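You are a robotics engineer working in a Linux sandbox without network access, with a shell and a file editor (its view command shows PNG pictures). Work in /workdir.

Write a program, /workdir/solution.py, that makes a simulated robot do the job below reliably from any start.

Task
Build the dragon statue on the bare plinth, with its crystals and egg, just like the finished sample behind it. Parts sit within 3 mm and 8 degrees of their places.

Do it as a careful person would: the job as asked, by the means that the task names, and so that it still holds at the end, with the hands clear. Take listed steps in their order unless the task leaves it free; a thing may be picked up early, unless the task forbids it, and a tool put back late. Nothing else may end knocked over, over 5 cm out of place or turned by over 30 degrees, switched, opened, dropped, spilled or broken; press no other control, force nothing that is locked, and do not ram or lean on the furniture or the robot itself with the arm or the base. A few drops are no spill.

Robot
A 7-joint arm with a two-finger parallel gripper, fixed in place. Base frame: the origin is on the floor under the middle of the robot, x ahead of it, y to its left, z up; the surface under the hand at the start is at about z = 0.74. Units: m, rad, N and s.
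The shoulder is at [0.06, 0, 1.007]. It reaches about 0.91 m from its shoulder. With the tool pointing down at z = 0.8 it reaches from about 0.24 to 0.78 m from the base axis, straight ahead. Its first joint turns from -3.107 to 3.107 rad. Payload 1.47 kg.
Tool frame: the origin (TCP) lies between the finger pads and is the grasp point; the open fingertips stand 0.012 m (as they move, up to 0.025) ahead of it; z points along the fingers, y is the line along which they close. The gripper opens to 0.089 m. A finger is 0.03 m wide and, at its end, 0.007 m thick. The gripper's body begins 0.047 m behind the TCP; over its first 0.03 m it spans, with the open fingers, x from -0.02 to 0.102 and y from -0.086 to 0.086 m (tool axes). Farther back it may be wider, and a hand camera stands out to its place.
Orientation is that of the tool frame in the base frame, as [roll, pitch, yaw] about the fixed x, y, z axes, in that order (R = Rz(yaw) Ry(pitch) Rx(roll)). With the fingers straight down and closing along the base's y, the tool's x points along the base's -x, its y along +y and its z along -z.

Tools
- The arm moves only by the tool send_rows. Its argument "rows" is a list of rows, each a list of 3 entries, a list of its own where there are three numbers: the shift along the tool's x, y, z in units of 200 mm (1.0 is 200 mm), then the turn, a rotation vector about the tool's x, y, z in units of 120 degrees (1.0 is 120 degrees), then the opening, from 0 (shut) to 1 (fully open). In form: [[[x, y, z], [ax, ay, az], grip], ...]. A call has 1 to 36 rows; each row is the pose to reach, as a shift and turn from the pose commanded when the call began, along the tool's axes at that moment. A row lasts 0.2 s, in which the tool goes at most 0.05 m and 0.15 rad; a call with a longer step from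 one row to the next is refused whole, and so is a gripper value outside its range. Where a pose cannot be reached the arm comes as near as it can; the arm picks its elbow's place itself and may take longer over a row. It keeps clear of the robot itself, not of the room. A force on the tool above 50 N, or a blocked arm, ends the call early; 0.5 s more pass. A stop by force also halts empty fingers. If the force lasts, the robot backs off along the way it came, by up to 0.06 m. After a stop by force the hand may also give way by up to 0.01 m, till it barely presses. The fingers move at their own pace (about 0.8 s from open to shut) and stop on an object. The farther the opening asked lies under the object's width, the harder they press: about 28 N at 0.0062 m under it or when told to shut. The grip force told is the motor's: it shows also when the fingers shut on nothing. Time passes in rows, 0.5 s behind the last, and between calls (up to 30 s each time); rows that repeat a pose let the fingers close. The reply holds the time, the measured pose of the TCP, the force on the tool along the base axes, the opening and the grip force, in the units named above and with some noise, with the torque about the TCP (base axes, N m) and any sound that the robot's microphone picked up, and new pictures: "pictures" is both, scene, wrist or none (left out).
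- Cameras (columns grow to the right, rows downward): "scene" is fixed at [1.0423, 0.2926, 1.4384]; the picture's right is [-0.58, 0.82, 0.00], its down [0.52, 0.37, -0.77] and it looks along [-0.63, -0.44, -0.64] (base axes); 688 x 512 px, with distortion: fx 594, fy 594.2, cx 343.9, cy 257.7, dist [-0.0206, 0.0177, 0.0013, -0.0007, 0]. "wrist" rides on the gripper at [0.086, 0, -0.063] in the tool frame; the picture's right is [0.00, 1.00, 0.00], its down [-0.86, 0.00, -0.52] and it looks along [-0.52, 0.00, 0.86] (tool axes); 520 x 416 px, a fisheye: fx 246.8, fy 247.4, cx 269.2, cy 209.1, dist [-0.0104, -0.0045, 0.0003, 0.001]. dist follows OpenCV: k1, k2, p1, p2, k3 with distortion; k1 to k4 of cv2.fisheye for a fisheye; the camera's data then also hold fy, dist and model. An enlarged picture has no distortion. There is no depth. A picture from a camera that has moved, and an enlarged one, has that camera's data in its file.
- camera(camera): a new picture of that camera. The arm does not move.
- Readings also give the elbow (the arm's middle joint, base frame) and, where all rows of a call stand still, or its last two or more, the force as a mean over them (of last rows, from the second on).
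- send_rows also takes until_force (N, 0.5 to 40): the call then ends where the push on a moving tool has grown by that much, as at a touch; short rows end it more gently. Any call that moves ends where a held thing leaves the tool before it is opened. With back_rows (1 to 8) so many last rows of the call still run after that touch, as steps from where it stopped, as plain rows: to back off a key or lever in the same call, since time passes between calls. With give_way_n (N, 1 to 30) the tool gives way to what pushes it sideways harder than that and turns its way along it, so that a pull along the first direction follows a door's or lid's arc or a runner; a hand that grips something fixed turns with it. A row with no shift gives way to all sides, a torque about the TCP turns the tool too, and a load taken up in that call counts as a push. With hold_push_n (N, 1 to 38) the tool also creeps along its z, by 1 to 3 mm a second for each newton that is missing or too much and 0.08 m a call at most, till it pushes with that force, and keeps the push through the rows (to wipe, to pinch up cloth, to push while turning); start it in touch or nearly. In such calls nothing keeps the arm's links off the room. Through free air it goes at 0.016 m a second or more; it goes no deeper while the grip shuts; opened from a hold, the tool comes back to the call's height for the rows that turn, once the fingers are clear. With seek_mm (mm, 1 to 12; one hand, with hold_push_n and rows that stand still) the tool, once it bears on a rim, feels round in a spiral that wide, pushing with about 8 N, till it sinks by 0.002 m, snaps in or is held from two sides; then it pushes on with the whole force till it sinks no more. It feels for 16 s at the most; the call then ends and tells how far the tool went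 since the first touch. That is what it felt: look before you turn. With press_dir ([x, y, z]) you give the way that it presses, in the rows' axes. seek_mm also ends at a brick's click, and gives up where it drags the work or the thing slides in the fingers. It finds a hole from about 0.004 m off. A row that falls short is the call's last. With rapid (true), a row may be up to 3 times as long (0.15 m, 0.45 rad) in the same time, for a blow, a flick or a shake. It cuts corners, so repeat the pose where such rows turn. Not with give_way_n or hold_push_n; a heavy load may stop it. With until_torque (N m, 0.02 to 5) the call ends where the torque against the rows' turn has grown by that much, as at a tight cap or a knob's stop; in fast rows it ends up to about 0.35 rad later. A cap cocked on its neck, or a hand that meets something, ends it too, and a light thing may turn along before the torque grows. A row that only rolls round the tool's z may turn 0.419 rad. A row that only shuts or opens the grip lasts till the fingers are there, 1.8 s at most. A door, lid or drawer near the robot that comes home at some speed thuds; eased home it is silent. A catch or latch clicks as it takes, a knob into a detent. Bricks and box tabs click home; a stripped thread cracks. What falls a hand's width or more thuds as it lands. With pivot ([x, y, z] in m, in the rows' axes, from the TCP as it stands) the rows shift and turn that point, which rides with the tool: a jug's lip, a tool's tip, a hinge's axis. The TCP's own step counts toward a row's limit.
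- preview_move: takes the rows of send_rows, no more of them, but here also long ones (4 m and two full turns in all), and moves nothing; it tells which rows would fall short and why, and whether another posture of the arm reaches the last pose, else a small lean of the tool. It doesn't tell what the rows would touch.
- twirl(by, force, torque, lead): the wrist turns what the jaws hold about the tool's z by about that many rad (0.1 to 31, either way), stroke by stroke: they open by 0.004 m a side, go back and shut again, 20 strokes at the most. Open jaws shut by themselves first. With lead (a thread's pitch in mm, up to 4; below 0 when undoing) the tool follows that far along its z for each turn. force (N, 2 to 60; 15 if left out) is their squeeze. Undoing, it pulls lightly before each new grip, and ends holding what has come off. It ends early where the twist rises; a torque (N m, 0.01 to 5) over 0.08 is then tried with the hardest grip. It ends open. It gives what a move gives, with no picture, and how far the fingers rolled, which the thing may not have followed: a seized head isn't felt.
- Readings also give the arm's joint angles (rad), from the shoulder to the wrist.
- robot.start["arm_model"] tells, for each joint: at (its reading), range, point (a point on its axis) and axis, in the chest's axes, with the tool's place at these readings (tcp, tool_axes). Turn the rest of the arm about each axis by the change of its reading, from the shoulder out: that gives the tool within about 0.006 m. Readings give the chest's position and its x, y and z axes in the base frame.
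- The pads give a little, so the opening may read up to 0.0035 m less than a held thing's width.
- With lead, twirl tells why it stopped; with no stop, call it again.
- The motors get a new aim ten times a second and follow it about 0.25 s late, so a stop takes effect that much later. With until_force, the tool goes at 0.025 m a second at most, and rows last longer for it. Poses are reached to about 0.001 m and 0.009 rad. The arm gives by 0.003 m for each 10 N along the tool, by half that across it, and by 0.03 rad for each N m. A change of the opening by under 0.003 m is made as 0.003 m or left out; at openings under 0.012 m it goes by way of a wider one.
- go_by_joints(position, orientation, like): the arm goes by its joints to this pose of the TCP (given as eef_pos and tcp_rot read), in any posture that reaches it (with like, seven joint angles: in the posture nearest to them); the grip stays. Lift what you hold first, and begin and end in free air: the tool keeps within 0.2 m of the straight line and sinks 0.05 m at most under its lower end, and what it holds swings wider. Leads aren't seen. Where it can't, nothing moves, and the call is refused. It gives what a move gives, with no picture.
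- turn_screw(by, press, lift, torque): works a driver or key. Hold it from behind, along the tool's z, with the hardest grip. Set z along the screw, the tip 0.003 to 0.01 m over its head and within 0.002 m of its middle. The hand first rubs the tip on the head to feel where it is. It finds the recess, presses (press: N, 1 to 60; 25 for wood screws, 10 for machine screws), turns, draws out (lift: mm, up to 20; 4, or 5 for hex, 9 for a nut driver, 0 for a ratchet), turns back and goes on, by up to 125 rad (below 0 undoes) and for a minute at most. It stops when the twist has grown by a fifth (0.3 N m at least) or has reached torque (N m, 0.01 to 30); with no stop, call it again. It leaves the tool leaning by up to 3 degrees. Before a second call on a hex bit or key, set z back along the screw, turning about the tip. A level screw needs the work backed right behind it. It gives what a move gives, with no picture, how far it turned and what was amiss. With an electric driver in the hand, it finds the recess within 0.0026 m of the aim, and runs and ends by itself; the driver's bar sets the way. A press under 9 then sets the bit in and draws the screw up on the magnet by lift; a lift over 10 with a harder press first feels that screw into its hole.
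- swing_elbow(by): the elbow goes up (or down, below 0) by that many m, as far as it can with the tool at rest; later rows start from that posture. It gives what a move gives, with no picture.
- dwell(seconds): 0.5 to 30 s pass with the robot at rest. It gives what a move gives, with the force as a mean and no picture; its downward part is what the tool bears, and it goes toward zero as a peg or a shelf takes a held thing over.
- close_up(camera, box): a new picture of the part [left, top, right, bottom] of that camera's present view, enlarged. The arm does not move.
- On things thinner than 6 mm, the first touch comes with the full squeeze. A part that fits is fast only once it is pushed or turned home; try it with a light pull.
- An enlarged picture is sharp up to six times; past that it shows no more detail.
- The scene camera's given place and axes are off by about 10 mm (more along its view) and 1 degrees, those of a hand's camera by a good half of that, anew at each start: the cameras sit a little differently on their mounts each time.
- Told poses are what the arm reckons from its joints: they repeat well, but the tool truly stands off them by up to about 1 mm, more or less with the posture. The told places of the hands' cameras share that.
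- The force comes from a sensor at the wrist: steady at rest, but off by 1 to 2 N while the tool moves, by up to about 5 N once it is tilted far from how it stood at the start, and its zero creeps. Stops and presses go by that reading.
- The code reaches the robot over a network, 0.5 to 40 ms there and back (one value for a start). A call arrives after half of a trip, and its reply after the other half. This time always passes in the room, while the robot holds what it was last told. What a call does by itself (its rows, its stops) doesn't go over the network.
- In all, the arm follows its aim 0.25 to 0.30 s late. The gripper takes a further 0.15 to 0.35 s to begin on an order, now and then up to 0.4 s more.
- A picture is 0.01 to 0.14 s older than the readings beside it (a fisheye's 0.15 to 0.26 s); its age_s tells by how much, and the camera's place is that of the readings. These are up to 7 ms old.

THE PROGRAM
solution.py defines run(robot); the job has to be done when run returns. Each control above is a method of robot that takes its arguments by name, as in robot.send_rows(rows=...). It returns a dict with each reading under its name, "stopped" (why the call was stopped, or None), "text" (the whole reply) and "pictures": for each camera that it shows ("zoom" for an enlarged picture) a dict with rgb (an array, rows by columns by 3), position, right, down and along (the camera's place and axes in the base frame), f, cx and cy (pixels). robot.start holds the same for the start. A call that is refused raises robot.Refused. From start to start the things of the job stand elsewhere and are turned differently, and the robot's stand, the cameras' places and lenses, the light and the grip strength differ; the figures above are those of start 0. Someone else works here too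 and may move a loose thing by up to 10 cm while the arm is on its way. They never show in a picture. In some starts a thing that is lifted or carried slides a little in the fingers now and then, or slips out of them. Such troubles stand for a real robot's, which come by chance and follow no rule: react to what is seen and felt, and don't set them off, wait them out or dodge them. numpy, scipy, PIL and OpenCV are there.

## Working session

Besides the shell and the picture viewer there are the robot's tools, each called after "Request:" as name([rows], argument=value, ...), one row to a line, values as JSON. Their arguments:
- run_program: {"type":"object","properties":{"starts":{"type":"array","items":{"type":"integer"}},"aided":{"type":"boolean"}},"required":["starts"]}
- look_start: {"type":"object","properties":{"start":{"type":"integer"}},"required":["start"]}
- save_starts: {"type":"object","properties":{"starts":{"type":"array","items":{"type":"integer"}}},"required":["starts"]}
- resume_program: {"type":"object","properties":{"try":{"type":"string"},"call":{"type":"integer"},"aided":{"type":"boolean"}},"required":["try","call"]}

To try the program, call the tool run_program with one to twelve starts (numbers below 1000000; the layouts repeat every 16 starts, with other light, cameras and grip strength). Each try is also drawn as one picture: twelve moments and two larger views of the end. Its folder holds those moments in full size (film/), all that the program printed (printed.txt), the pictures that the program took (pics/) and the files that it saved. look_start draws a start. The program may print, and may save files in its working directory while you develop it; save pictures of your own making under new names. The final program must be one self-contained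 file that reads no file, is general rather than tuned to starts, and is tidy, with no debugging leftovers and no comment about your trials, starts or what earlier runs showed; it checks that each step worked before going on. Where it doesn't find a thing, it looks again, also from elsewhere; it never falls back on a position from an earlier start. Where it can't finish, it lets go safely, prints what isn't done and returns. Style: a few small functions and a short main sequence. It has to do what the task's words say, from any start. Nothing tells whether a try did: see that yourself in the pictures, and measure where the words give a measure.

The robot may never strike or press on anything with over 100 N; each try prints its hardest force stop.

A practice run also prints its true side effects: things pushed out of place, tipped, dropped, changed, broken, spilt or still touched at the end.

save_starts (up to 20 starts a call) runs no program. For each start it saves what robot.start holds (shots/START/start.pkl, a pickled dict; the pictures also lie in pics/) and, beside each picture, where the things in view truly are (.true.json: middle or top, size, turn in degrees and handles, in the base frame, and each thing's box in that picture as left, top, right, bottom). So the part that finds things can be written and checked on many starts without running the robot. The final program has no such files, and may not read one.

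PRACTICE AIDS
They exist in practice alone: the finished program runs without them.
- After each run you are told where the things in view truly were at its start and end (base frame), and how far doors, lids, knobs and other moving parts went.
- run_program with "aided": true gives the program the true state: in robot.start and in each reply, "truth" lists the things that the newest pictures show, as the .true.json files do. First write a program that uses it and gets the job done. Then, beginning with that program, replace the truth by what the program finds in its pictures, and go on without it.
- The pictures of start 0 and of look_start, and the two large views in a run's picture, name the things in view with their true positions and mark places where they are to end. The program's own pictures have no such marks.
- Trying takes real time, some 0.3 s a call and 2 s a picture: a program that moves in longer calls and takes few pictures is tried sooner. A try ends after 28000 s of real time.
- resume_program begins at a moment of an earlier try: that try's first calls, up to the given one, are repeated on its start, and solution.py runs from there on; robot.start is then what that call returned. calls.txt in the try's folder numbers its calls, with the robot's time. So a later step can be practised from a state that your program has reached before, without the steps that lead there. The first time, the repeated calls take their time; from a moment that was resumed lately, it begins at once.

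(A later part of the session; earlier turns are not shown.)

```bash
cd /workdir && ls && ls src dev | head -150 && wc -l src/*.py
```

```text
dev
pics
runs
shots
solution.py
src
start0
v
dev:
b_kit_first.py
base.py
build.py
cal4.npy
ed.py
ex1.py
ex10.py
ex11.py
ex12.py
ex13.py
ex14.py
ex15.py
ex16.py
ex17.py
ex2.py
ex3.py
ex4.py
ex5.py
ex6.py
ex7.py
ex8.py
ex9.py
hooks.py
lg.sh
lib.py
log.sh
model.py
mont.py
mot.py
plib.py
refine.py
sets.pkl
solution_run024.py
src_ctx10a
src_ctx4a
src_ctx5a
src_ctx5b
src_ctx6
src_ctx8a
src_ctx9a
src_run022
sumy.py
t1.py
t10.py
t11.py
t12.py
t13.py
t14.py
t15.py
t16.py
t17.py
t18.py
t19.py
t2.py
t20.py
t21.py
t22.py
t23.py
t24.py
t25.py
t26.py
t27.py
t28.py
t29.py
t3.py
t30.py
t31.py
t32.py
t33.py
t34.py
t35.py
t36.py
t4.py
t40.py
t41.py
t42.py
t43.py
t44.py
t45.py
t46.py
t47.py
t48.py
t49.py
t5.py
t50.py
t51.py
t52.py
t53.py
t54.py
t55.py
t56.py
t57.py
t58.py
t59.py
t6.py
t7.py
t8.py
t9.py
vis.py

src:
a_geom.py
b_kit.py
bb_scene.py
c_pic.py
d_plinth.py
e_fit.py
f_arm.py
g_find.py
h_plan.py
i_hand.py
j_job.py
   79 src/a_geom.py
  139 src/b_kit.py
  212 src/bb_scene.py
   76 src/c_pic.py
   74 src/d_plinth.py
  193 src/e_fit.py
  166 src/f_arm.py
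  202 src/g_find.py
  249 src/h_plan.py
  176 src/i_hand.py
   64 src/j_job.py
 1630 total
```

```bash
cd /workdir && cat src/a_geom.py src/b_kit.py
```

```text
"""Builds the dragon statue: finds the plinth and the parts with the hand camera, then plugs in one part after another."""
from dataclasses import dataclass, replace
from functools import cache, cached_property

import cv2
import numpy as np
from scipy import ndimage
from scipy.optimize import least_squares, linear_sum_assignment
from scipy.spatial import ConvexHull, cKDTree
from scipy.spatial.transform import Rotation

MM = 0.001
DEG = np.pi / 180
UP = np.array([0.0, 0.0, 1.0])
DICE = np.random.default_rng(0)
inv, norm = np.linalg.inv, np.linalg.norm


class Trouble(Exception):
    """A step that cannot be done."""


# ---------------------------------------------------------------- poses (4 x 4 matrices)

def pose(at=(0, 0, 0), turn=(0, 0, 0)):
    T = np.zeros((*np.broadcast(at, turn).shape[:-1], 4, 4))
    T[..., :3, :3], T[..., :3, 3], T[..., 3, 3] = Rotation.from_rotvec(turn).as_matrix(), at, 1
    return T


def upright(at, yaw):
    return pose(at, yaw * UP)


def shifted(T, by):
    return pose(by) @ T


def at_height(T, z):
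    return shifted(T, (z - T[2, 3]) * UP)


def apply(T, points):
    return np.asarray(points) @ T[:3, :3].T + T[:3, 3]


def apply_each(poses, points):
    return points @ poses[:, :3, :3].transpose(0, 2, 1) + poses[:, None, :3, 3]


def turn_of(T):
    return Rotation.from_matrix(T[:3, :3]).as_rotvec()


def apart(A, B):
    """The distance and the angle between two poses."""
    return norm(A[:3, 3] - B[:3, 3]), norm(turn_of(inv(A) @ B))


def halfway(A, B):
    return A @ pose((inv(A) @ B)[:3, 3] / 2, turn_of(inv(A) @ B) / 2)


def tilt_of(T):
    return np.arccos(np.clip(T[..., 2, 2], -1, 1))


def heading(T):
    return np.arctan2(T[1, 0], T[0, 0])


def wrap(angle):
    return (angle + np.pi) % (2 * np.pi) - np.pi


def unit(v):
    return v / np.maximum(norm(v, axis=-1, keepdims=True), 1e-12)


# ---------------------------------------------------------------- the kit (mm; x to the dragon's front, origin at the peg's root)

PLINTH_TOP = (206, 132)
PLINTH_SIZE = (214, 140, 28)
STAND_SIZE = (44, 44, 18)
BOARD_SIZE, BOARD_MIDDLE = (680, 320, 16), (0, 20)
WING_SWEEP, WING_POST, POST_SIZE = 148 * DEG, (30, 0, 15), (10, 14, 33)
GRAIN = 2.5 * MM
GLOBE = np.array([[np.cos(a) * np.cos(b), np.sin(a) * np.cos(b), np.sin(b)]
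                  for a in np.arange(0, 360, 15) * DEG for b in np.arange(-90, 91, 15) * DEG]).round(6)


def hull(*nodes, roundness=1):
    """One convex piece around nodes (x, y, z, radius or three radii); roundness 0 makes the nodes boxes."""
    return [np.vstack([[x, y, z] + np.sign(GLOBE) * abs(GLOBE) ** roundness * r for x, y, z, r in nodes]) * MM]


def loft(*nodes, roundness=1):
    return [hull(*ends, roundness=roundness)[0] for ends in zip(nodes, nodes[1:])]


def lathe(*rings, roundness=1):
    return hull(*[(0, 0, z, (r, r, 0)) for z, r in rings], roundness=roundness)


def paired(pieces):
    return pieces + [piece * [1, -1, 1] for piece in pieces]


def tail_shape():
    skin = lathe((0, 9.7), (5, 10.3)) + loft(
        (8.8, 0.3, 12.7, 10.0), (-7.0, 0.6, 12.5, 9.0), (-16.1, 5.0, 13.1, 8.6), (-24.1, 11.8, 16.3, 7.4),
        (-26.9, 20.6, 22.0, 6.4), (-26.3, 31.3, 31.2, 5.2), (-17.9, 39.5, 44.5, 3.5))
    return skin, hull((-22.5, 44.2, 47.9, 0), (-20.5, 35.7, 49.8, 0), (-12.9, 33.9, 45.8, 0), (-12.4, 45.4, 42.4, 0), (-7.2, 45.1, 61.8, 0))


def body_shape():
    trunk = loft((-12.4, 0, 3, (24.3, 22.2, 0)), (-11.1, 0, 15, (33.2, 24.9, 0)), (-7.5, 0, 30, (29.7, 24.9, 0)), (-0.8, 0, 40, (29.3, 22.9, 0)),
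                 (2.5, 0, 50, (28.3, 21.8, 0)), (6.0, 0, 62, (32.4, 24.4, 0)), (6.8, 0, 74, (28.8, 21.9, 0)), roundness=0.8)
    legs = (loft((24.2, 17.1, 44.1, 7.0), (31.8, 19.2, 26.0, 5.4), (37.3, 17.3, 9.2, 5.0))
            + loft((-21.8, 22.0, 22.6, 8.2), (-5.7, 23.8, 20.8, 8.0), (-13.8, 26.5, 5.9, 4.5), (5.7, 26.8, 5.6, 4.4)))
    belly = loft((20, 0, 10, (3, 11, 2)), (28, 0, 40, (3, 11, 2)), (35, 0, 60, (3, 11, 2)), (34, 0, 72, (3, 11, 2)), roundness=0.3)
    spines = loft((-45, 0, 14, (4, 2, 2)), (-30, 0, 50, (4, 2, 2)), (-23, 0, 72, (4, 2, 2)))
    claws = hull((44, 17, 3, (5, 5, 3))) + hull((14, 26, 4, (6, 5, 3)))
    return trunk + paired(legs), belly + spines + paired(claws)


def neck_shape():
    skin = loft(*[(x, 0, z, (13.0 - z / 50 * 3.0, 11.6 - z / 50 * 2.4, 0)) for x, z in [(0.8, 0), (-0.1, 12), (2.0, 25), (6.1, 38), (8.8, 50)]], roundness=0.8)
    plates = loft((11, 0, 5, (2, 7, 2)), (11, 0, 22, (2, 7, 2)), (16, 0, 45, (2, 7, 2)), roundness=0.3)
    return skin, plates + loft((-14, 0, 7, (4, 2, 2)), (-13, 0, 22, (4, 2, 2)), (-5, 0, 46, (4, 2, 2)))


def head_shape():
    skull = hull((-11.0, 0, 14.7, (0, 7.5, 7.3)), (-4, 0, 16.1, (0, 9.5, 9.7)), (4, 0, 14.4, (0, 12.2, 13.2)), (12, 0, 16.5, (0, 9.7, 9.1)),
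                 (31.9, 0, 13.3, (0, 4.2, 4.4)))
    horns = loft((-3, 8, 19, 3.5), (-11, 13, 27, 3), (-17, 15, 36, 2), (-21, 14, 44, 1))
    return skull + lathe((0, 9.1), (6, 9.6)) + hull((7.7, 0, 5.9, 5.0), (23.8, 0, -0.4, 2.7)), paired(horns + hull((9, 10, 19, 3)))


def wing_shape(side):
    elbow = (10.6, 0, 71.8)
    tips = [(86.8, 0, 99.4), (92.7, 0, 60.6), (69.0, 0, 29.3), (33.8, 0, 14.8)]
    rim = [tips[0], (78.2, 0, 86.0), (81.6, 0, 70.9), tips[1], (76.5, 0, 54.5), (67.6, 0, 42.2), tips[2], (50.3, 0, 31.4), (38.8, 0, 25.0), tips[3], (3, 0, 14.8)]
    arm = lathe((0, 6.7), (7.1, 7.0)) + loft((0, 0, 7, 5.5), (-0.0, 0, 30, 5.8), (3.8, 0, 52, 5.2), (11.5, 0, 70.9, 4.8))
    ribs = [hull((*elbow, 3.9), (*tip, 2.1))[0] for tip in tips]
    web = [hull(*[(*corner, (0, 2.4, 0)) for corner in (elbow, *edge)])[0] for edge in zip(rim, rim[1:])]
    claw = hull((11, 0, 75, 2), (10, 0, 84, 0.5))
    return [[apply(upright((0, 0, 0), side * WING_SWEEP), piece) for piece in group] for group in (arm + ribs + web, claw)]


def egg_shape():
    return lathe((0, 7.4), (4, 10.8), (9, 12.3), (15, 12.6), (26, 9.8), (31, 6.2), (33.2, 2.3)), []


def crystal_shape(height):
    return lathe((0, 8.1), (height - 15.9, 9.6), (height, 0), roundness=0), []


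@dataclass
class Part:
    """A part: where it plugs in, its peg, where the pads hold it, and its shape (skin in its own colour, and trim)."""
    name: str
    colour: str
    parent: str
    socket: tuple
    peg_width: float
    peg_length: float
    grip: tuple
    shape: tuple
    grip_yaw: float = 0
    symmetry: int = 1
    hard_trim: bool = False

    def __post_init__(self):
        half = self.peg_width / 2
        peg = lathe((0, half), (2.5 - self.peg_length, half), (-self.peg_length, half - 1.5), roundness=0)
        self.skin, self.trim, self.peg = ([piece[ConvexHull(piece).vertices] for piece in group] for group in (*self.shape, peg))
        self.pieces = self.skin + self.trim + self.peg
        self.corners = np.vstack(self.pieces)
        self.middle = (self.corners.min(0) + self.corners.max(0)) / 2
        self.radius = norm(self.corners - self.middle, axis=1).max()
        self.inside, self.surface, _ = sample_solid(self.pieces)
        self.centre_of_mass, self.weight = self.inside.mean(0), len(self.inside) * GRAIN ** 3 * 1e4
        self.solid = sample_solid(self.skin + self.peg + self.trim * self.hard_trim)[1]
        self.marks, self.normals = DICE.choice(np.array(sample_solid(self.skin)[1:]), 90, axis=1)


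def lattice(low, high, pitch):
    return np.stack(np.meshgrid(*[np.arange(a, b + 1e-9, step) for a, b, step in np.broadcast(low, high, pitch)], indexing="ij"), axis=-1)


def sample_solid(pieces, pitch=GRAIN):
    """Points inside a union of convex pieces, points on its surface, and its normals there."""
    corners = np.vstack(pieces)
    grid = lattice(corners.min(0) - pitch / 2, corners.max(0) + pitch, pitch).reshape(-1, 3)
    height, normal = np.ones(len(grid)), np.zeros_like(grid)
    for piece in pieces:
        faces = ConvexHull(piece).equations
        near = np.flatnonzero(((grid > piece.min(0) - pitch) & (grid < piece.max(0) + pitch)).all(1))
        above = grid[near] @ faces[:, :3].T + faces[:, 3]
        closer = above.max(1) < height[near]
        height[near[closer]], normal[near[closer]] = above.max(1)[closer], faces[above.argmax(1)[closer], :3]
    shell = abs(height) < pitch / 2
    return grid[height < 0], (grid - height[:, None] * normal)[shell], normal[shell]


KIT = {part.name: part for part in [
    Part("tail", "red", "plinth", (-66, -10, 0), 10, 14.5, (11, 0, 21.5), tail_shape(), -3 * DEG),
    Part("egg", "gold", "plinth", (12, 46, 0), 8, 12, (0, 0, 22), egg_shape(), symmetry=4),
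    Part("short crystal", "green", "plinth", (78, 38, 0), 8, 12, (0, 0, 23), crystal_shape(40), symmetry=4),
    Part("tall crystal", "blue", "plinth", (78, -38, 0), 8, 12, (0, 0, 32), crystal_shape(62), symmetry=4),
    Part("body", "red", "plinth", (0, -10, 0), 16, 15, (6, 0, 60), body_shape()),
    Part("neck", "red", "body", (21, 0, 74), 10, 13, (4, 0, 32), neck_shape()),
    Part("right wing", "red", "body", (-5, -12, 74), 8, 13, (-11, -7, 54), wing_shape(-1), -WING_SWEEP),
    Part("left wing", "red", "body", (-5, 12, 74), 8, 13, (-11, 7, 54), wing_shape(1), WING_SWEEP),
    Part("head", "red", "neck", (8, 0, 50), 8, 12, (9, 0, 22.5), head_shape(), hard_trim=True)]}
```

```bash
cd /workdir && cat src/h_plan.py
```

```text
# ---------------------------------------------------------------- choosing a grasp and a place

PAD = np.array([15, 18.5]) * MM
PICK_PLAY, RELEASE_PLAY, HOVER = 13 * MM, 8 * MM, 0.05
CRAMPED = 25
TILTS = np.arange(-63, 64, 9) * DEG


@dataclass
class Grasp:
    """The tool's pose in the part's frame, the part's width between the pads, and how unsure the hold is."""
    tool: np.ndarray
    width: float
    risk: float = 0


@dataclass
class Place:
    """A pose in which to let go of a part, the height of the ground under it, and how awkward it is to go on from there."""
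    name: str
    pose: np.ndarray
    ground: float
    cost: float = 0


def squeeze(points, spots):
    """Closes the pads on points given in the tool's axes, with their middles at each of the spots (x, z).

    Returns for both pads how far out they stop, and where (x, z) the part bulges most on or just beside them."""
    x, y, z = points.T
    beyond, out = np.maximum(abs(x - spots[:, :1]) - PAD[0], abs(z - spots[:, 1:]) - PAD[1]), np.array([[y], [-y]])
    weights = (beyond < 3 * MM) * np.exp(out / MM) + 1e-99
    return np.where(beyond < 0, out, -1).max(2), weights @ points[:, ::2] / weights.sum(2, keepdims=True)


def proper_grasps(part):
    """Grasps of the upright part from above, with the fingertips clear of what it stands on."""
    grasps = []
    for yaw in part.grip_yaw + np.arange(0, 360, 90 if part.symmetry == 4 else 180) * DEG:
        for tilt in np.arange(-35, 36, 2.5) * DEG:
            pads = hand(np.array(part.grip) * MM, yaw, tilt)
            pads = at_height(pads, max(pads[2, 3], PAD @ [abs(np.sin(tilt)), np.cos(tilt)] + 3 * MM))
            width = 2 * squeeze(apply(inv(pads), part.surface), np.zeros((1, 2)))[0].max()
            grasps.append(Grasp(pads @ pose((PAD[1] - fingertip(width)) * UP), width))
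    return grasps


def loose_grasps(part, T, margin=3.5):
    """Grasps of a part that lies anyhow: the pads close level on two opposite bulges, at least `margin` mm inside their edges."""
    solid, centre = apply(T, part.solid[::1 + len(part.solid) // 2500]), apply(T, part.centre_of_mass)
    heights, pitch = solid[:, 2] - centre[2], np.clip(part.radius / 12, 1.5 * MM, 5 * MM)
    spread, low = min(part.radius + 10 * MM, 60 * MM), heights.min() + 1.5 * MM - 2 * pitch
    corners = lattice((-spread, low), (spread, heights.max() - 6 * MM), pitch).reshape(-1, 2)
    grasps = []
    for yaw in np.arctan2(T[1, 2], T[0, 2]) + np.arange(0, 180, 10) * DEG:
        for tilt in TILTS:
            axes, sin, cos = hand(centre, yaw, tilt), np.sin(tilt), np.cos(tilt)
            spots = (corners + [0, PAD @ [abs(sin), cos]]) @ [[cos, sin], [sin, -cos]]
            stops, bulges = squeeze(apply(inv(axes), solid), spots)
            widths, margins, levers = stops.sum(0), (PAD - abs(bulges - spots)).min((0, 2)) / MM, norm(bulges.mean(0), axis=1)
            skews = norm(bulges[0] - bulges[1], axis=1) / np.maximum(widths, MM)
            risks = 15 * skews + np.maximum(8 - margins, 0) + (levers + widths) / (20 * MM) + 2 * (widths < 10 * MM)
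            sound = (margins > margin) & (skews < 0.3) & (levers * part.weight < 0.04)
            for k in np.flatnonzero(sound & (widths > 6 * MM) & (widths < MAX_OPENING - 10 * MM)):
                tool = inv(T) @ axes @ pose([spots[k, 0], (stops[0, k] - stops[1, k]) / 2, spots[k, 1] + PAD[1] - fingertip(widths[k])])
                grasps += [Grasp(tool * flip, widths[k], risks[k]) for flip in (1, [-1, -1, 1, 1])]
    return grasps


def grasp_sets(part, T):
    """The kinds of grasp to try in turn; the last are slight ones, also slanted to reach farther."""
    if tilt_of(T) < 25 * DEG:
        yield proper_grasps(part)
    yield loose_grasps(part, T)
    for slant in (0, 8 * DEG, 16 * DEG):
        yield loose_grasps(part, pose(turn=-slant * outward(T)) @ T, 1.5)


def strain(T):
    """How awkward poses of the tool are, also with one finger under the other; infinite where they can't be had."""
    lean, roll = np.arccos(np.clip(-T[..., 2, 2], -1, 1)), abs(roll_of(T))
    possible = (lean < MAX_LEAN) & (roll < MAX_ROLL + 0.2) & (spare_reach(shifted(T, 0.04 * UP)) > 0)
    return np.where(possible, 4 * lean + 15 * T[..., 2, 1] ** 2 + 0.15 * roll + 10 * np.maximum(roll - MAX_ROLL, 0), np.inf)


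def effort(others, tools, widths, ground, play):
    """How awkward it is to grip at each of the tool's poses; infinite where the arm can't get there or a finger meets the ground."""
    lowest = tools[:, 2, 3] + fingertip(widths) * tools[:, 2, 2] - PAD[0] * abs(tools[:, 2, 0]) - (widths / 2 + 13 * MM) * abs(tools[:, 2, 1])
    costs, free = np.full(len(tools), np.inf), lowest > ground + 1 * MM
    costs[free] = strain(tools[free])
    free = costs < np.inf
    costs[free] += CRAMPED * ~others.open_to(tools[free], widths[free] + play)
    return costs


def efforts(others, grasps, places, play):
    """How awkward each grasp is at each place."""
    tools, widths = np.reshape([grasp.tool for grasp in grasps], (-1, 4, 4)), np.array([grasp.width for grasp in grasps])
    return np.reshape([place.cost + effort(others, place.pose @ tools, widths, place.ground, play) for place in places], (len(places), len(grasps)))


def picking(others, part, starts, grasps):
    """How awkward each grasp is with the part in each of the starts."""
    grounds = [T[2, 3] if tilt_of(T) < 4 * DEG else min(others.board_top, apply(T, part.solid)[:, 2].min()) for T in starts]
    return efforts(others, grasps, [Place("start", T, ground) for T, ground in zip(starts, grounds)], PICK_PLAY)


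def outlook(others, part, grasps, starts, places):
    """For each start, how awkward it is at best to get the part from there to one of the places."""
    onward = efforts(others, grasps, places, RELEASE_PLAY).min(0, initial=np.inf) + [grasp.risk for grasp in grasps]
    best = [k for k in np.argsort(onward)[:1000] if onward[k] < np.inf and fits_round(part, grasps[k])]
    return (picking(others, part, starts, [grasps[k] for k in best]) + onward[best]).min(1, initial=40)


def fits_round(part, grasp):
    """Whether the slightly opened hand keeps off the part."""
    return hand_clearance(grasp.tool, min(grasp.width + RELEASE_PLAY, MAX_OPENING), part.solid) > 0.5 * MM


def backed(tool, by=HOVER):
    return tool @ pose(-by * UP)


def crowding(others, part, T, grasp, play):
    """How tight it is for the hand, which comes and goes along its fingers and takes the part straight up or down.

    It is infinite where the hand would touch something."""
    opening, tool, own = min(grasp.width + play, MAX_OPENING), T @ grasp.tool, apply(T, part.solid)
    empty = [backed(tool, by) for by in (0, 0.015, 0.03, HOVER)] + [shifted(backed(tool), rise * UP) for rise in (0.025, 0.05)]
    laden = [shifted(tool, rise * UP) for rise in (0.02, 0.04, 0.07, 0.1)]
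    if min(others.clearance(tool, width) for width in (opening, grasp.width)) < 0.5 * MM:
        return np.inf
    gaps = np.array([min(hand_clearance(within_reach(T), opening, points) for T in way)
                     for way, points in ((empty, own), (empty + laden, others.things))]) / MM
    return np.inf if gaps.min() < 0.5 else max(0, *([4, 10] - gaps))


def best_move(others, part, start, places, grasps):
    """The best grasp and place, or None; there is no start if the part is in the hand already."""
    costs = efforts(others, grasps, places, RELEASE_PLAY) + [grasp.risk for grasp in grasps]
    if start is not None:
        costs += picking(others, part, [start], grasps)
    axes, best, choice = np.reshape([grasp.tool[:3, :3] for grasp in grasps], (-1, 9)), np.inf, None
    for _ in range(300):
        if costs.min(initial=np.inf) >= best:
            break
        i, k = np.unravel_index(costs.argmin(), costs.shape)
        at_start = 0 if start is None else crowding(others, part, start, grasps[k], PICK_PLAY)
        at_end = 0 if at_start == np.inf else crowding(others, part, places[i].pose, grasps[k], RELEASE_PLAY)
        if costs[i, k] + max(at_start, at_end) < best:
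            best, choice = costs[i, k] + max(at_start, at_end), (grasps[k], places[i])
        alike = axes @ axes[k] > 2.999
        costs[:, alike] += min(at_start, 2)
        costs[i, alike] += min(at_end, 2)
        costs[i if at_start < np.inf else slice(None), k] = np.inf
    return choice


def sockets(name, seats, costs, part):
    """Places with the peg in a socket, all the way or far enough to stay there."""
    return [Place(name, shifted(seat, rise * MM * UP), seat[2, 3], cost + rise / 2 + 2 * max(rise + 8 - part.peg_length, 0))
            for seat, cost in zip(seats, costs) for rise in np.arange(0, part.peg_length - 3.5, 2)]


def goal_places(scene, part):
    """The part's own socket, between where it should be and where the part under it was seen."""
    seat = scene.home(part)
    if part.parent in scene.poses:
        seen = halfway(seat, scene.poses[part.parent] @ pose(np.array(part.socket) * MM))
        seat = upright([*seen[:2, 3], seat[2, 3]], heading(seen))
    return sockets("goal", quarter_turns(seat, part.symmetry), [0, 20, 20, 20], part)


def stand_places(scene, part):
    seats = quarter_turns(scene.blocks[part.name][0]) if part.name in scene.blocks else []
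    costs = outlook(scene, part, proper_grasps(part), seats, goal_places(scene, part))
    return sockets("stand", seats, costs - costs.min(initial=np.inf), part)


def free_spots(scene, count):
    """Random points on the board and on the plinth that are away from their edges and from the parts."""
    spots = np.vstack([apply(T, DICE.uniform(-1, 1, (count, 3)) * (box[0, 1] - [margin, margin, 0]))
                       for (T, box), margin in ((scene.blocks["board"], 0.06), (scene.blocks["plinth"], 0.035))])
    return spots[cKDTree(scene.things[:, :2]).query(spots[:, :2])[0] > 0.05]


def settle(part, turns):
    """How the part comes to lie on level ground when it is let go in each of these turns."""
    points = part.solid[ConvexHull(part.solid).vertices] - part.centre_of_mass
    for step in np.linspace(0.12, 0, 150):
        feet = turns @ pose(points[(turns[:, 2, :3] @ points.T).argmin(1)])
        turns = pose(turn=step * np.cross(unit(feet[:, :3, 3]), UP)) @ turns
    return turns


def ways_to_lie(part, grasps):
    """The commonest ways in which the part comes to lie, each with grasps and with the turns in which they let it go for that."""
    grasps = DICE.choice(grasps, 1500)
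    turns = np.array([hand((0, 0, 0), 0, DICE.choice(TILTS)) @ inv(grasp.tool) for grasp in grasps])
    turns[:, :3, 3] = 0
    rests, *nudged = (settle(part, pose(turn=np.radians([x, y, 0])) @ turns) for x, y in [(0, 0), (0, 12), (0, -12), (8, 0), (-8, 0)])
    left = np.all([(rests * other)[:, 2].sum(1) > np.cos(60 * DEG) for other in nudged], axis=0)
    for _ in range(6):
        alike = (rests[:, 2] @ rests[:, 2].T > np.cos(12 * DEG)) & left
        rest, members = rests[alike.sum(1).argmax()], alike[alike.sum(1).argmax()]
        if members.sum() > 2:
            near = turns[members, 2] @ rest[2] > np.cos(15 * DEG)
            yield rest, grasps[members], np.where(near[:, None, None], rest, rest @ inv(rests[members]) @ turns[members])
        left &= ~members


def laid(part, spots, turns):
    """Poses in which the part has these turns, its centre of mass over the spots and its lowest point level with them."""
    poses = turns @ pose(-part.centre_of_mass)
    return pose(spots - apply_each(poses, part.solid)[..., 2].min(1, keepdims=True) * UP) @ poses


def board_places(scene, part, grasps):
    """Places to let go of the part, so that it can be taken better. A flat one may lie on a stand, where the pads get round it."""
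    onward, places = stand_places(scene, part) + goal_places(scene, part), []
    for rest, holds, turns in ways_to_lie(part, grasps):
        spots = free_spots(scene, 2000)
        k, spins = DICE.integers(len(holds), size=len(spots)), pose(turn=DICE.uniform(-np.pi, np.pi, (len(spots), 1)) * UP)
        holds, turns, drops = holds[k], turns[k], DICE.choice([0, 5, 10, 16], len(spots)) * MM
        if np.ptp(part.solid @ rest[2, :3]) < STAND_SIZE[2] * MM:
            spots[::2] = DICE.choice([T[:3, 3] for name, (T, _) in scene.blocks.items() if name in KIT], len(spots[::2]))
            turns[::2] = rest
        releases, rests = laid(part, spots + drops[:, None] * UP, spins @ turns), laid(part, spots, spins @ rest)
        costs = 8 * np.arccos(np.clip(turns[:, 2] @ rest[2], -1, 1)) + drops / (4 * MM) + 30 * abs(apply(inv(scene.plinth), spots)[:, 1])
        tools, widths = releases @ [grasp.tool for grasp in holds], np.array([grasp.width for grasp in holds])
        rough = costs + effort(scene, tools, widths, scene.board_top, RELEASE_PLAY) + DICE.uniform(0, 8, len(spots))
        clear = np.all([scene.headroom(poses, part.solid[::5], 4).min(1) > -2 * MM for poses in (releases, rests)], axis=0)
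        best = [k for k in np.argsort(rough) if clear[k] and rough[k] < np.inf][:80]
        ahead = outlook(scene, part, loose_grasps(part, rest), rests[best], onward) + DICE.uniform(0, 2, len(best))
        places += [Place("board", releases[best[k]], scene.board_top, costs[best[k]] + ahead[k]) for k in np.argsort(ahead)[:12]]
    return places


def plan(others, part, start, grasps, failed=()):
    """A grasp and a place that bring the part nearer to its goal, or None. A part held anyhow goes back on its stand first."""
    if start is not None:
        costs = picking(others, part, [start], grasps)[0]
        grasps = [grasps[k] for k in np.flatnonzero(costs < costs.min(initial=np.inf) + CRAMPED / 2) if fits_round(part, grasps[k])]
    for name in ("goal", "stand", "board") if all(grasp.risk == 0 for grasp in grasps) else ("stand", "goal", "board"):
        if grasps and failed.count(name) < 2:
            places = board_places(others, part, grasps) if name == "board" else (goal_places if name == "goal" else stand_places)(others, part)
            if choice := best_move(others, part, start, places, grasps):
                return choice
    return None
```

```bash
cd /workdir && cat src/i_hand.py src/j_job.py
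```

```text
# ---------------------------------------------------------------- picking and putting

GIVE = np.array([0.15, 0.15, 0.25]) * MM
PROBES = [(0, 0), (2.5, 0), (-2.5, 0), (0, 2.5), (0, -2.5)]


def holding(arm):
    return arm.width == 0 and arm.opening > 3 * MM


def relieve(arm, free):
    """Gives way to the force that has come on top of `free`."""
    arm.rest()
    arm.move(shifted(arm.aim, (arm.force - free) * GIVE))


def release(arm):
    arm.grip(max(arm.opening + RELEASE_PLAY, arm.width))
    if not arm.move(backed(arm.aim), step=0.015):
        arm.move(shifted(arm.aim, 0.04 * UP), step=0.02)


def pick(arm, scene, part, grasp):
    """Closes the fingers on the part; tells whether they hold what they should.

    Shutting from wide open would drive their tips into the ground, so they first go only a little under the part's width."""
    tool = scene.poses[part.name] @ grasp.tool
    arm.width = min(grasp.width + PICK_PLAY, MAX_OPENING)
    if arm.travel(backed(tool), scene) or arm.move(tool, until_force=6):
        return False
    arm.trim(tool)
    free = arm.force
    if grasp.width > 0.03:
        arm.grip(grasp.width - 0.011)
        if arm.opening < grasp.width - 8 * MM:
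            return False
    arm.grip(0)
    relieve(arm, free)
    return holding(arm) and abs(arm.opening - grasp.width) < 8 * MM


def carry(arm, others, part, grasp, tool):
    return arm.travel(tool, others, apply(inv(grasp.tool), part.surface[::7]))


def stage(arm, others, load):
    """Poses of the tool, one roll after another, in which the room camera sees the load against a plain ground."""
    view, size, roll = arm.room_camera.photograph(), norm(load, axis=1).max(), roll_of(arm.aim)
    busy = ((colour_map(view, others) > 0) | (tint(view.rgb, "gold") > 0.15)).astype(np.float32)
    rolls = np.clip(roll, -1.3, 1.3) + np.radians([75, 25, -25, -75]) * np.copysign(1, roll)
    spots, options = apply(others.plinth, lattice((-0.2, -0.12, size), (0.2, 0.04, size + 0.2), 0.04).reshape(-1, 3)), []
    for spot in spots[others.tree.query(spots)[0] > size + 0.015]:
        sight = unit(view.eye - spot)
        lean = np.clip(np.arcsin(sight[2]) - 25 * DEG, 0, 28 * DEG) * unit(np.cross(-UP, sight))
        poses = [pose(spot, lean) @ hand((0, 0, 0), bearing(pose(spot)) - roll) for roll in rolls]
        ground = cv2.remap(busy, view.project(np.array([apply(T, load) for T in poses])), None, cv2.INTER_NEAREST, borderValue=2)
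        options.append((ground.mean() + norm(spot - others.plinth[:3, 3]) / 2 + 10 * max(0.01 - spare_reach(poses[0]), 0), poses))
    options.sort(key=lambda option: option[0])
    return next((poses for _, poses in options if all(others.clearance(T, arm.opening, load) > 0.025 for T in poses)), [])


def fit_in_hand(part, grasp, pictures, others):
    """Fits the held part to the pictures: near where it should be, or else however it can have slid and swung."""
    pads, expected = pose((fingertip(grasp.width) - PAD[1]) * UP), inv(grasp.tool)
    slack = (5, 0.5, 8, 2, 10, 2) if grasp.risk == 0 else (5, 2, 8, 8, 10, 8)
    near = fit(part, expected, pictures, others, slack, pads, (6, 4, 2.5, 1.5, 1.5), held=True)
    if near.share > CERTAIN:
        return near
    x, z, swing = lattice((-16, -8, -90), (16, 28, 90), (4, 4, 6)).reshape(-1, 3).T[..., None]
    guesses = pads @ pose((x * [1, 0, 0] + z * UP) * MM, swing * [0, DEG, 0]) @ inv(pads) @ expected
    order = np.argsort(-likeness(part, pictures, others, 0.01, held=True)(guesses))
    far = wide_fit(part, guesses[order], pictures, others, slack=np.multiply(slack, 1.5), frame=pads, held=True)
    if far.share < SURE:
        far = wide_fit(part, swarm(part, apply(expected, part.centre_of_mass), pictures, others, held=True), pictures, others, held=True)
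    return far if far.score > 1.2 * near.score else near


def see_in_hand(arm, others, part, grasp):
    """The grasp as the room camera sees it, for the part may have slid or swung between the pads; None if it has slipped out."""
    load, best = apply(inv(grasp.tool), part.surface[::7]), Fit(inv(grasp.tool))
    for _ in range(2):
        pictures = [arm.room_camera.photograph(T[:3, 3], norm(load, axis=1).max() + 0.02)
                    for T in stage(arm, others, load) if holding(arm) and not arm.travel(T, others, load)]
        if not holding(arm):
            return None
        if len(pictures) > 1:
            best = max(best, fit_in_hand(part, grasp, pictures, others), key=lambda result: result.share)
        if best.share > CERTAIN:
            break
    if best.share < SURE:
        return grasp
    distance, angle = apart(best.pose, inv(grasp.tool))
    unmoved = distance < 3 * MM and angle < 4 * DEG and grasp.risk == 0
    return Grasp(inv(halfway(best.pose, inv(grasp.tool)) if unmoved else best.pose), arm.opening, grasp.risk)


def sink(arm, seat, free):
    """Lowers the peg, giving way to side forces, till it goes no deeper; returns how far it stays above its seat."""
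    before = np.inf
    while holding(arm):
        arm.move(at_height(arm.aim, seat[2, 3] - 8 * MM), step=1 * MM, until_force=3)
        if not 0.3 * MM < before - arm.tcp[2, 3] or arm.tcp[2, 3] < seat[2, 3] - 5 * MM:
            break
        before = arm.tcp[2, 3]
        arm.move(shifted(arm.aim, -2 * MM * UP))
        relieve(arm, free)
    return arm.tcp[2, 3] - seat[2, 3]


def plug_in(arm, part, grasp, place):
    """Feels the peg into the socket and presses it home lightly; tells whether it went in."""
    seat, length = at_height(place.pose, place.ground) @ grasp.tool, part.peg_length * MM
    for x, y in PROBES:
        above = shifted(seat, apply(upright((0, 0, 0), yaw_of(seat)), [x * MM, y * MM, length + 5 * MM]))
        if arm.move(above, step=0.01, until_force=5):
            break
        arm.trim(above)
        free = arm.force
        left = sink(arm, seat, free)
        for twist in (4, -8, 13, -18):
            if length - 5 * MM < left < length - 1.5 * MM:
                axis = pose((arm.aim @ inv(grasp.tool))[:3, 3])
                arm.move(axis @ upright((0, 0, 0), twist * DEG) @ inv(axis) @ arm.aim)
                left = sink(arm, seat, free)
        if not holding(arm) or not -5 * MM < left < length + 3 * MM:
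            break
        if left < length - 5 * MM:
            arm.move(shifted(arm.aim, -0.012 * UP), step=1 * MM, until_force=8)
            relieve(arm, free)
            return holding(arm)
        arm.move(at_height(arm.aim, seat[2, 3] + length + 5 * MM), step=5 * MM)
    return False


def set_down(arm, height=TABLE + 0.015):
    """Lowers what the hand holds till it touches, or the tool is at that height."""
    arm.move(at_height(arm.aim, height), step=4 * MM, until_force=3)


def lay_aside(arm, others, part, grasp):
    """Lays what the hand holds on the board, as far from other things as can be."""
    spots = free_spots(others, 300)
    carry(arm, others, part, grasp, hand(spots[others.tree.query(spots)[0].argmax()] + 0.15 * UP, 0))
    set_down(arm)


def put(arm, others, part, grasp, place):
    """Puts the held part in the place, or else in the next best one; returns its pose if that was a socket."""
    failed = []
    while holding(arm) and (grasp := see_in_hand(arm, others, part, grasp)):
        if place.name != "board" or "board" in failed or not best_move(others, part, None, [place], [grasp]):
            if not (choice := plan(others, part, None, [grasp], failed)):
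                return lay_aside(arm, others, part, grasp)
            place = choice[1]
        tool = place.pose @ grasp.tool
        if not carry(arm, others, part, grasp, shifted(tool, HOVER * UP)):
            if place.name == "board":
                return set_down(arm, tool[2, 3] - 2 * MM)
            if plug_in(arm, part, grasp, place):
                return at_height(place.pose, place.ground)
        failed.append(place.name)
    return None


def move(arm, scene, part):
    """Moves the part a step nearer to its goal; returns the scene as it then should be, without the part if its pose is unsure."""
    others, start, end = scene.without(part.name), squared(scene, part, scene.poses[part.name]), None
    if not (choice := next(filter(None, (plan(others, part, start, grasps) for grasps in grasp_sets(part, start))), None)):
        raise Trouble(f"there is no way to take the {part.name}")
    if pick(arm, others.with_part(part.name, start), part, choice[0]):
        arm.move(shifted(arm.aim, 0.025 * UP), step=7 * MM)
        end = put(arm, others, part, *choice)
    release(arm)
    return others if end is None else others.with_part(part.name, end)


# ---------------------------------------------------------------- the job

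MOVES, PATIENCE = 14, 9000


def install(arm, scene, part):
    """Looks at the part and moves it, till it is seen in its place; returns the scene as last seen."""
    try:
        for done in range(MOVES + 1):
            scene = find(arm, scene, part)
            if done and not (scene.seated(part) and apart(scene.home(part), scene.poses[part.name])[0] < 2.5 * MM):
                scene = follow_plinth(arm, scene)
            if scene.seated(part) or part.name not in scene.poses or done == MOVES or arm.time > PATIENCE:
                break
            scene = move(arm, scene, part)
    except Trouble as trouble:
        print(trouble)
    return scene


def install_all(arm, scene, parts):
    """Installs the parts tier by tier; one that fails gets a second turn before the next tier comes in the hand's way."""
    for parent in ("plinth", "body", "neck"):
        todo = [part for part in parts if part.parent == parent and (parent == "plinth" or scene.seated(KIT[parent]))]
        for _ in range(2):
            for part in todo:
                scene = install(arm, scene, part)
            todo = [part for part in todo if not scene.seated(part)]
    return scene


def inspect(arm, scene):
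    """The names of the parts that are not seen in their places; a part that carries another one is judged by that."""
    seated = [part for part in KIT.values() if scene.seated(part)]
    points = np.vstack([scene.plinth[:3, 3], *(apply(scene.poses[part.name], part.surface) for part in seated)])
    pictures, good = look_at(arm, scene, points, 8), [part.parent for part in seated]
    for part in seated:
        result = fit(part, scene.poses[part.name], pictures, scene.without(part.name), slack=(3, 3, 3, 3, 3, 2), reaches=(4, 2.5, 1.5))
        good += [part.name] if result.share > 0.35 and scene.with_part(part.name, result.pose).seated(part) else []
    return [name for name in KIT if name not in good]


def build(arm):
    """Plugs in each part, inspects the statue and mends what is amiss; returns the names of the parts that are not in place."""
    scene, amiss = refine_plinth(arm, survey(arm, find_plinth(arm))), list(KIT)
    calibrate_room_camera(arm, scene)
    for _ in range(3):
        scene = install_all(arm, scene, [KIT[name] for name in amiss])
        if not (amiss := inspect(arm, scene)):
            break
    return [name for name in amiss if not scene.seated(KIT[name])]


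def run(robot):
    arm = Arm(robot)
    try:
        amiss = build(arm)
        print("Not in place: " + ", ".join(amiss) if amiss else "The statue is built.")
    except (Trouble, robot.Refused) as trouble:
        print("The statue is not finished:", trouble)
    if holding(arm):
        set_down(arm)
        release(arm)
    arm.move(at_height(arm.aim, max(arm.aim[2, 3], TABLE + STATUE_HEIGHT + 0.13)))
```

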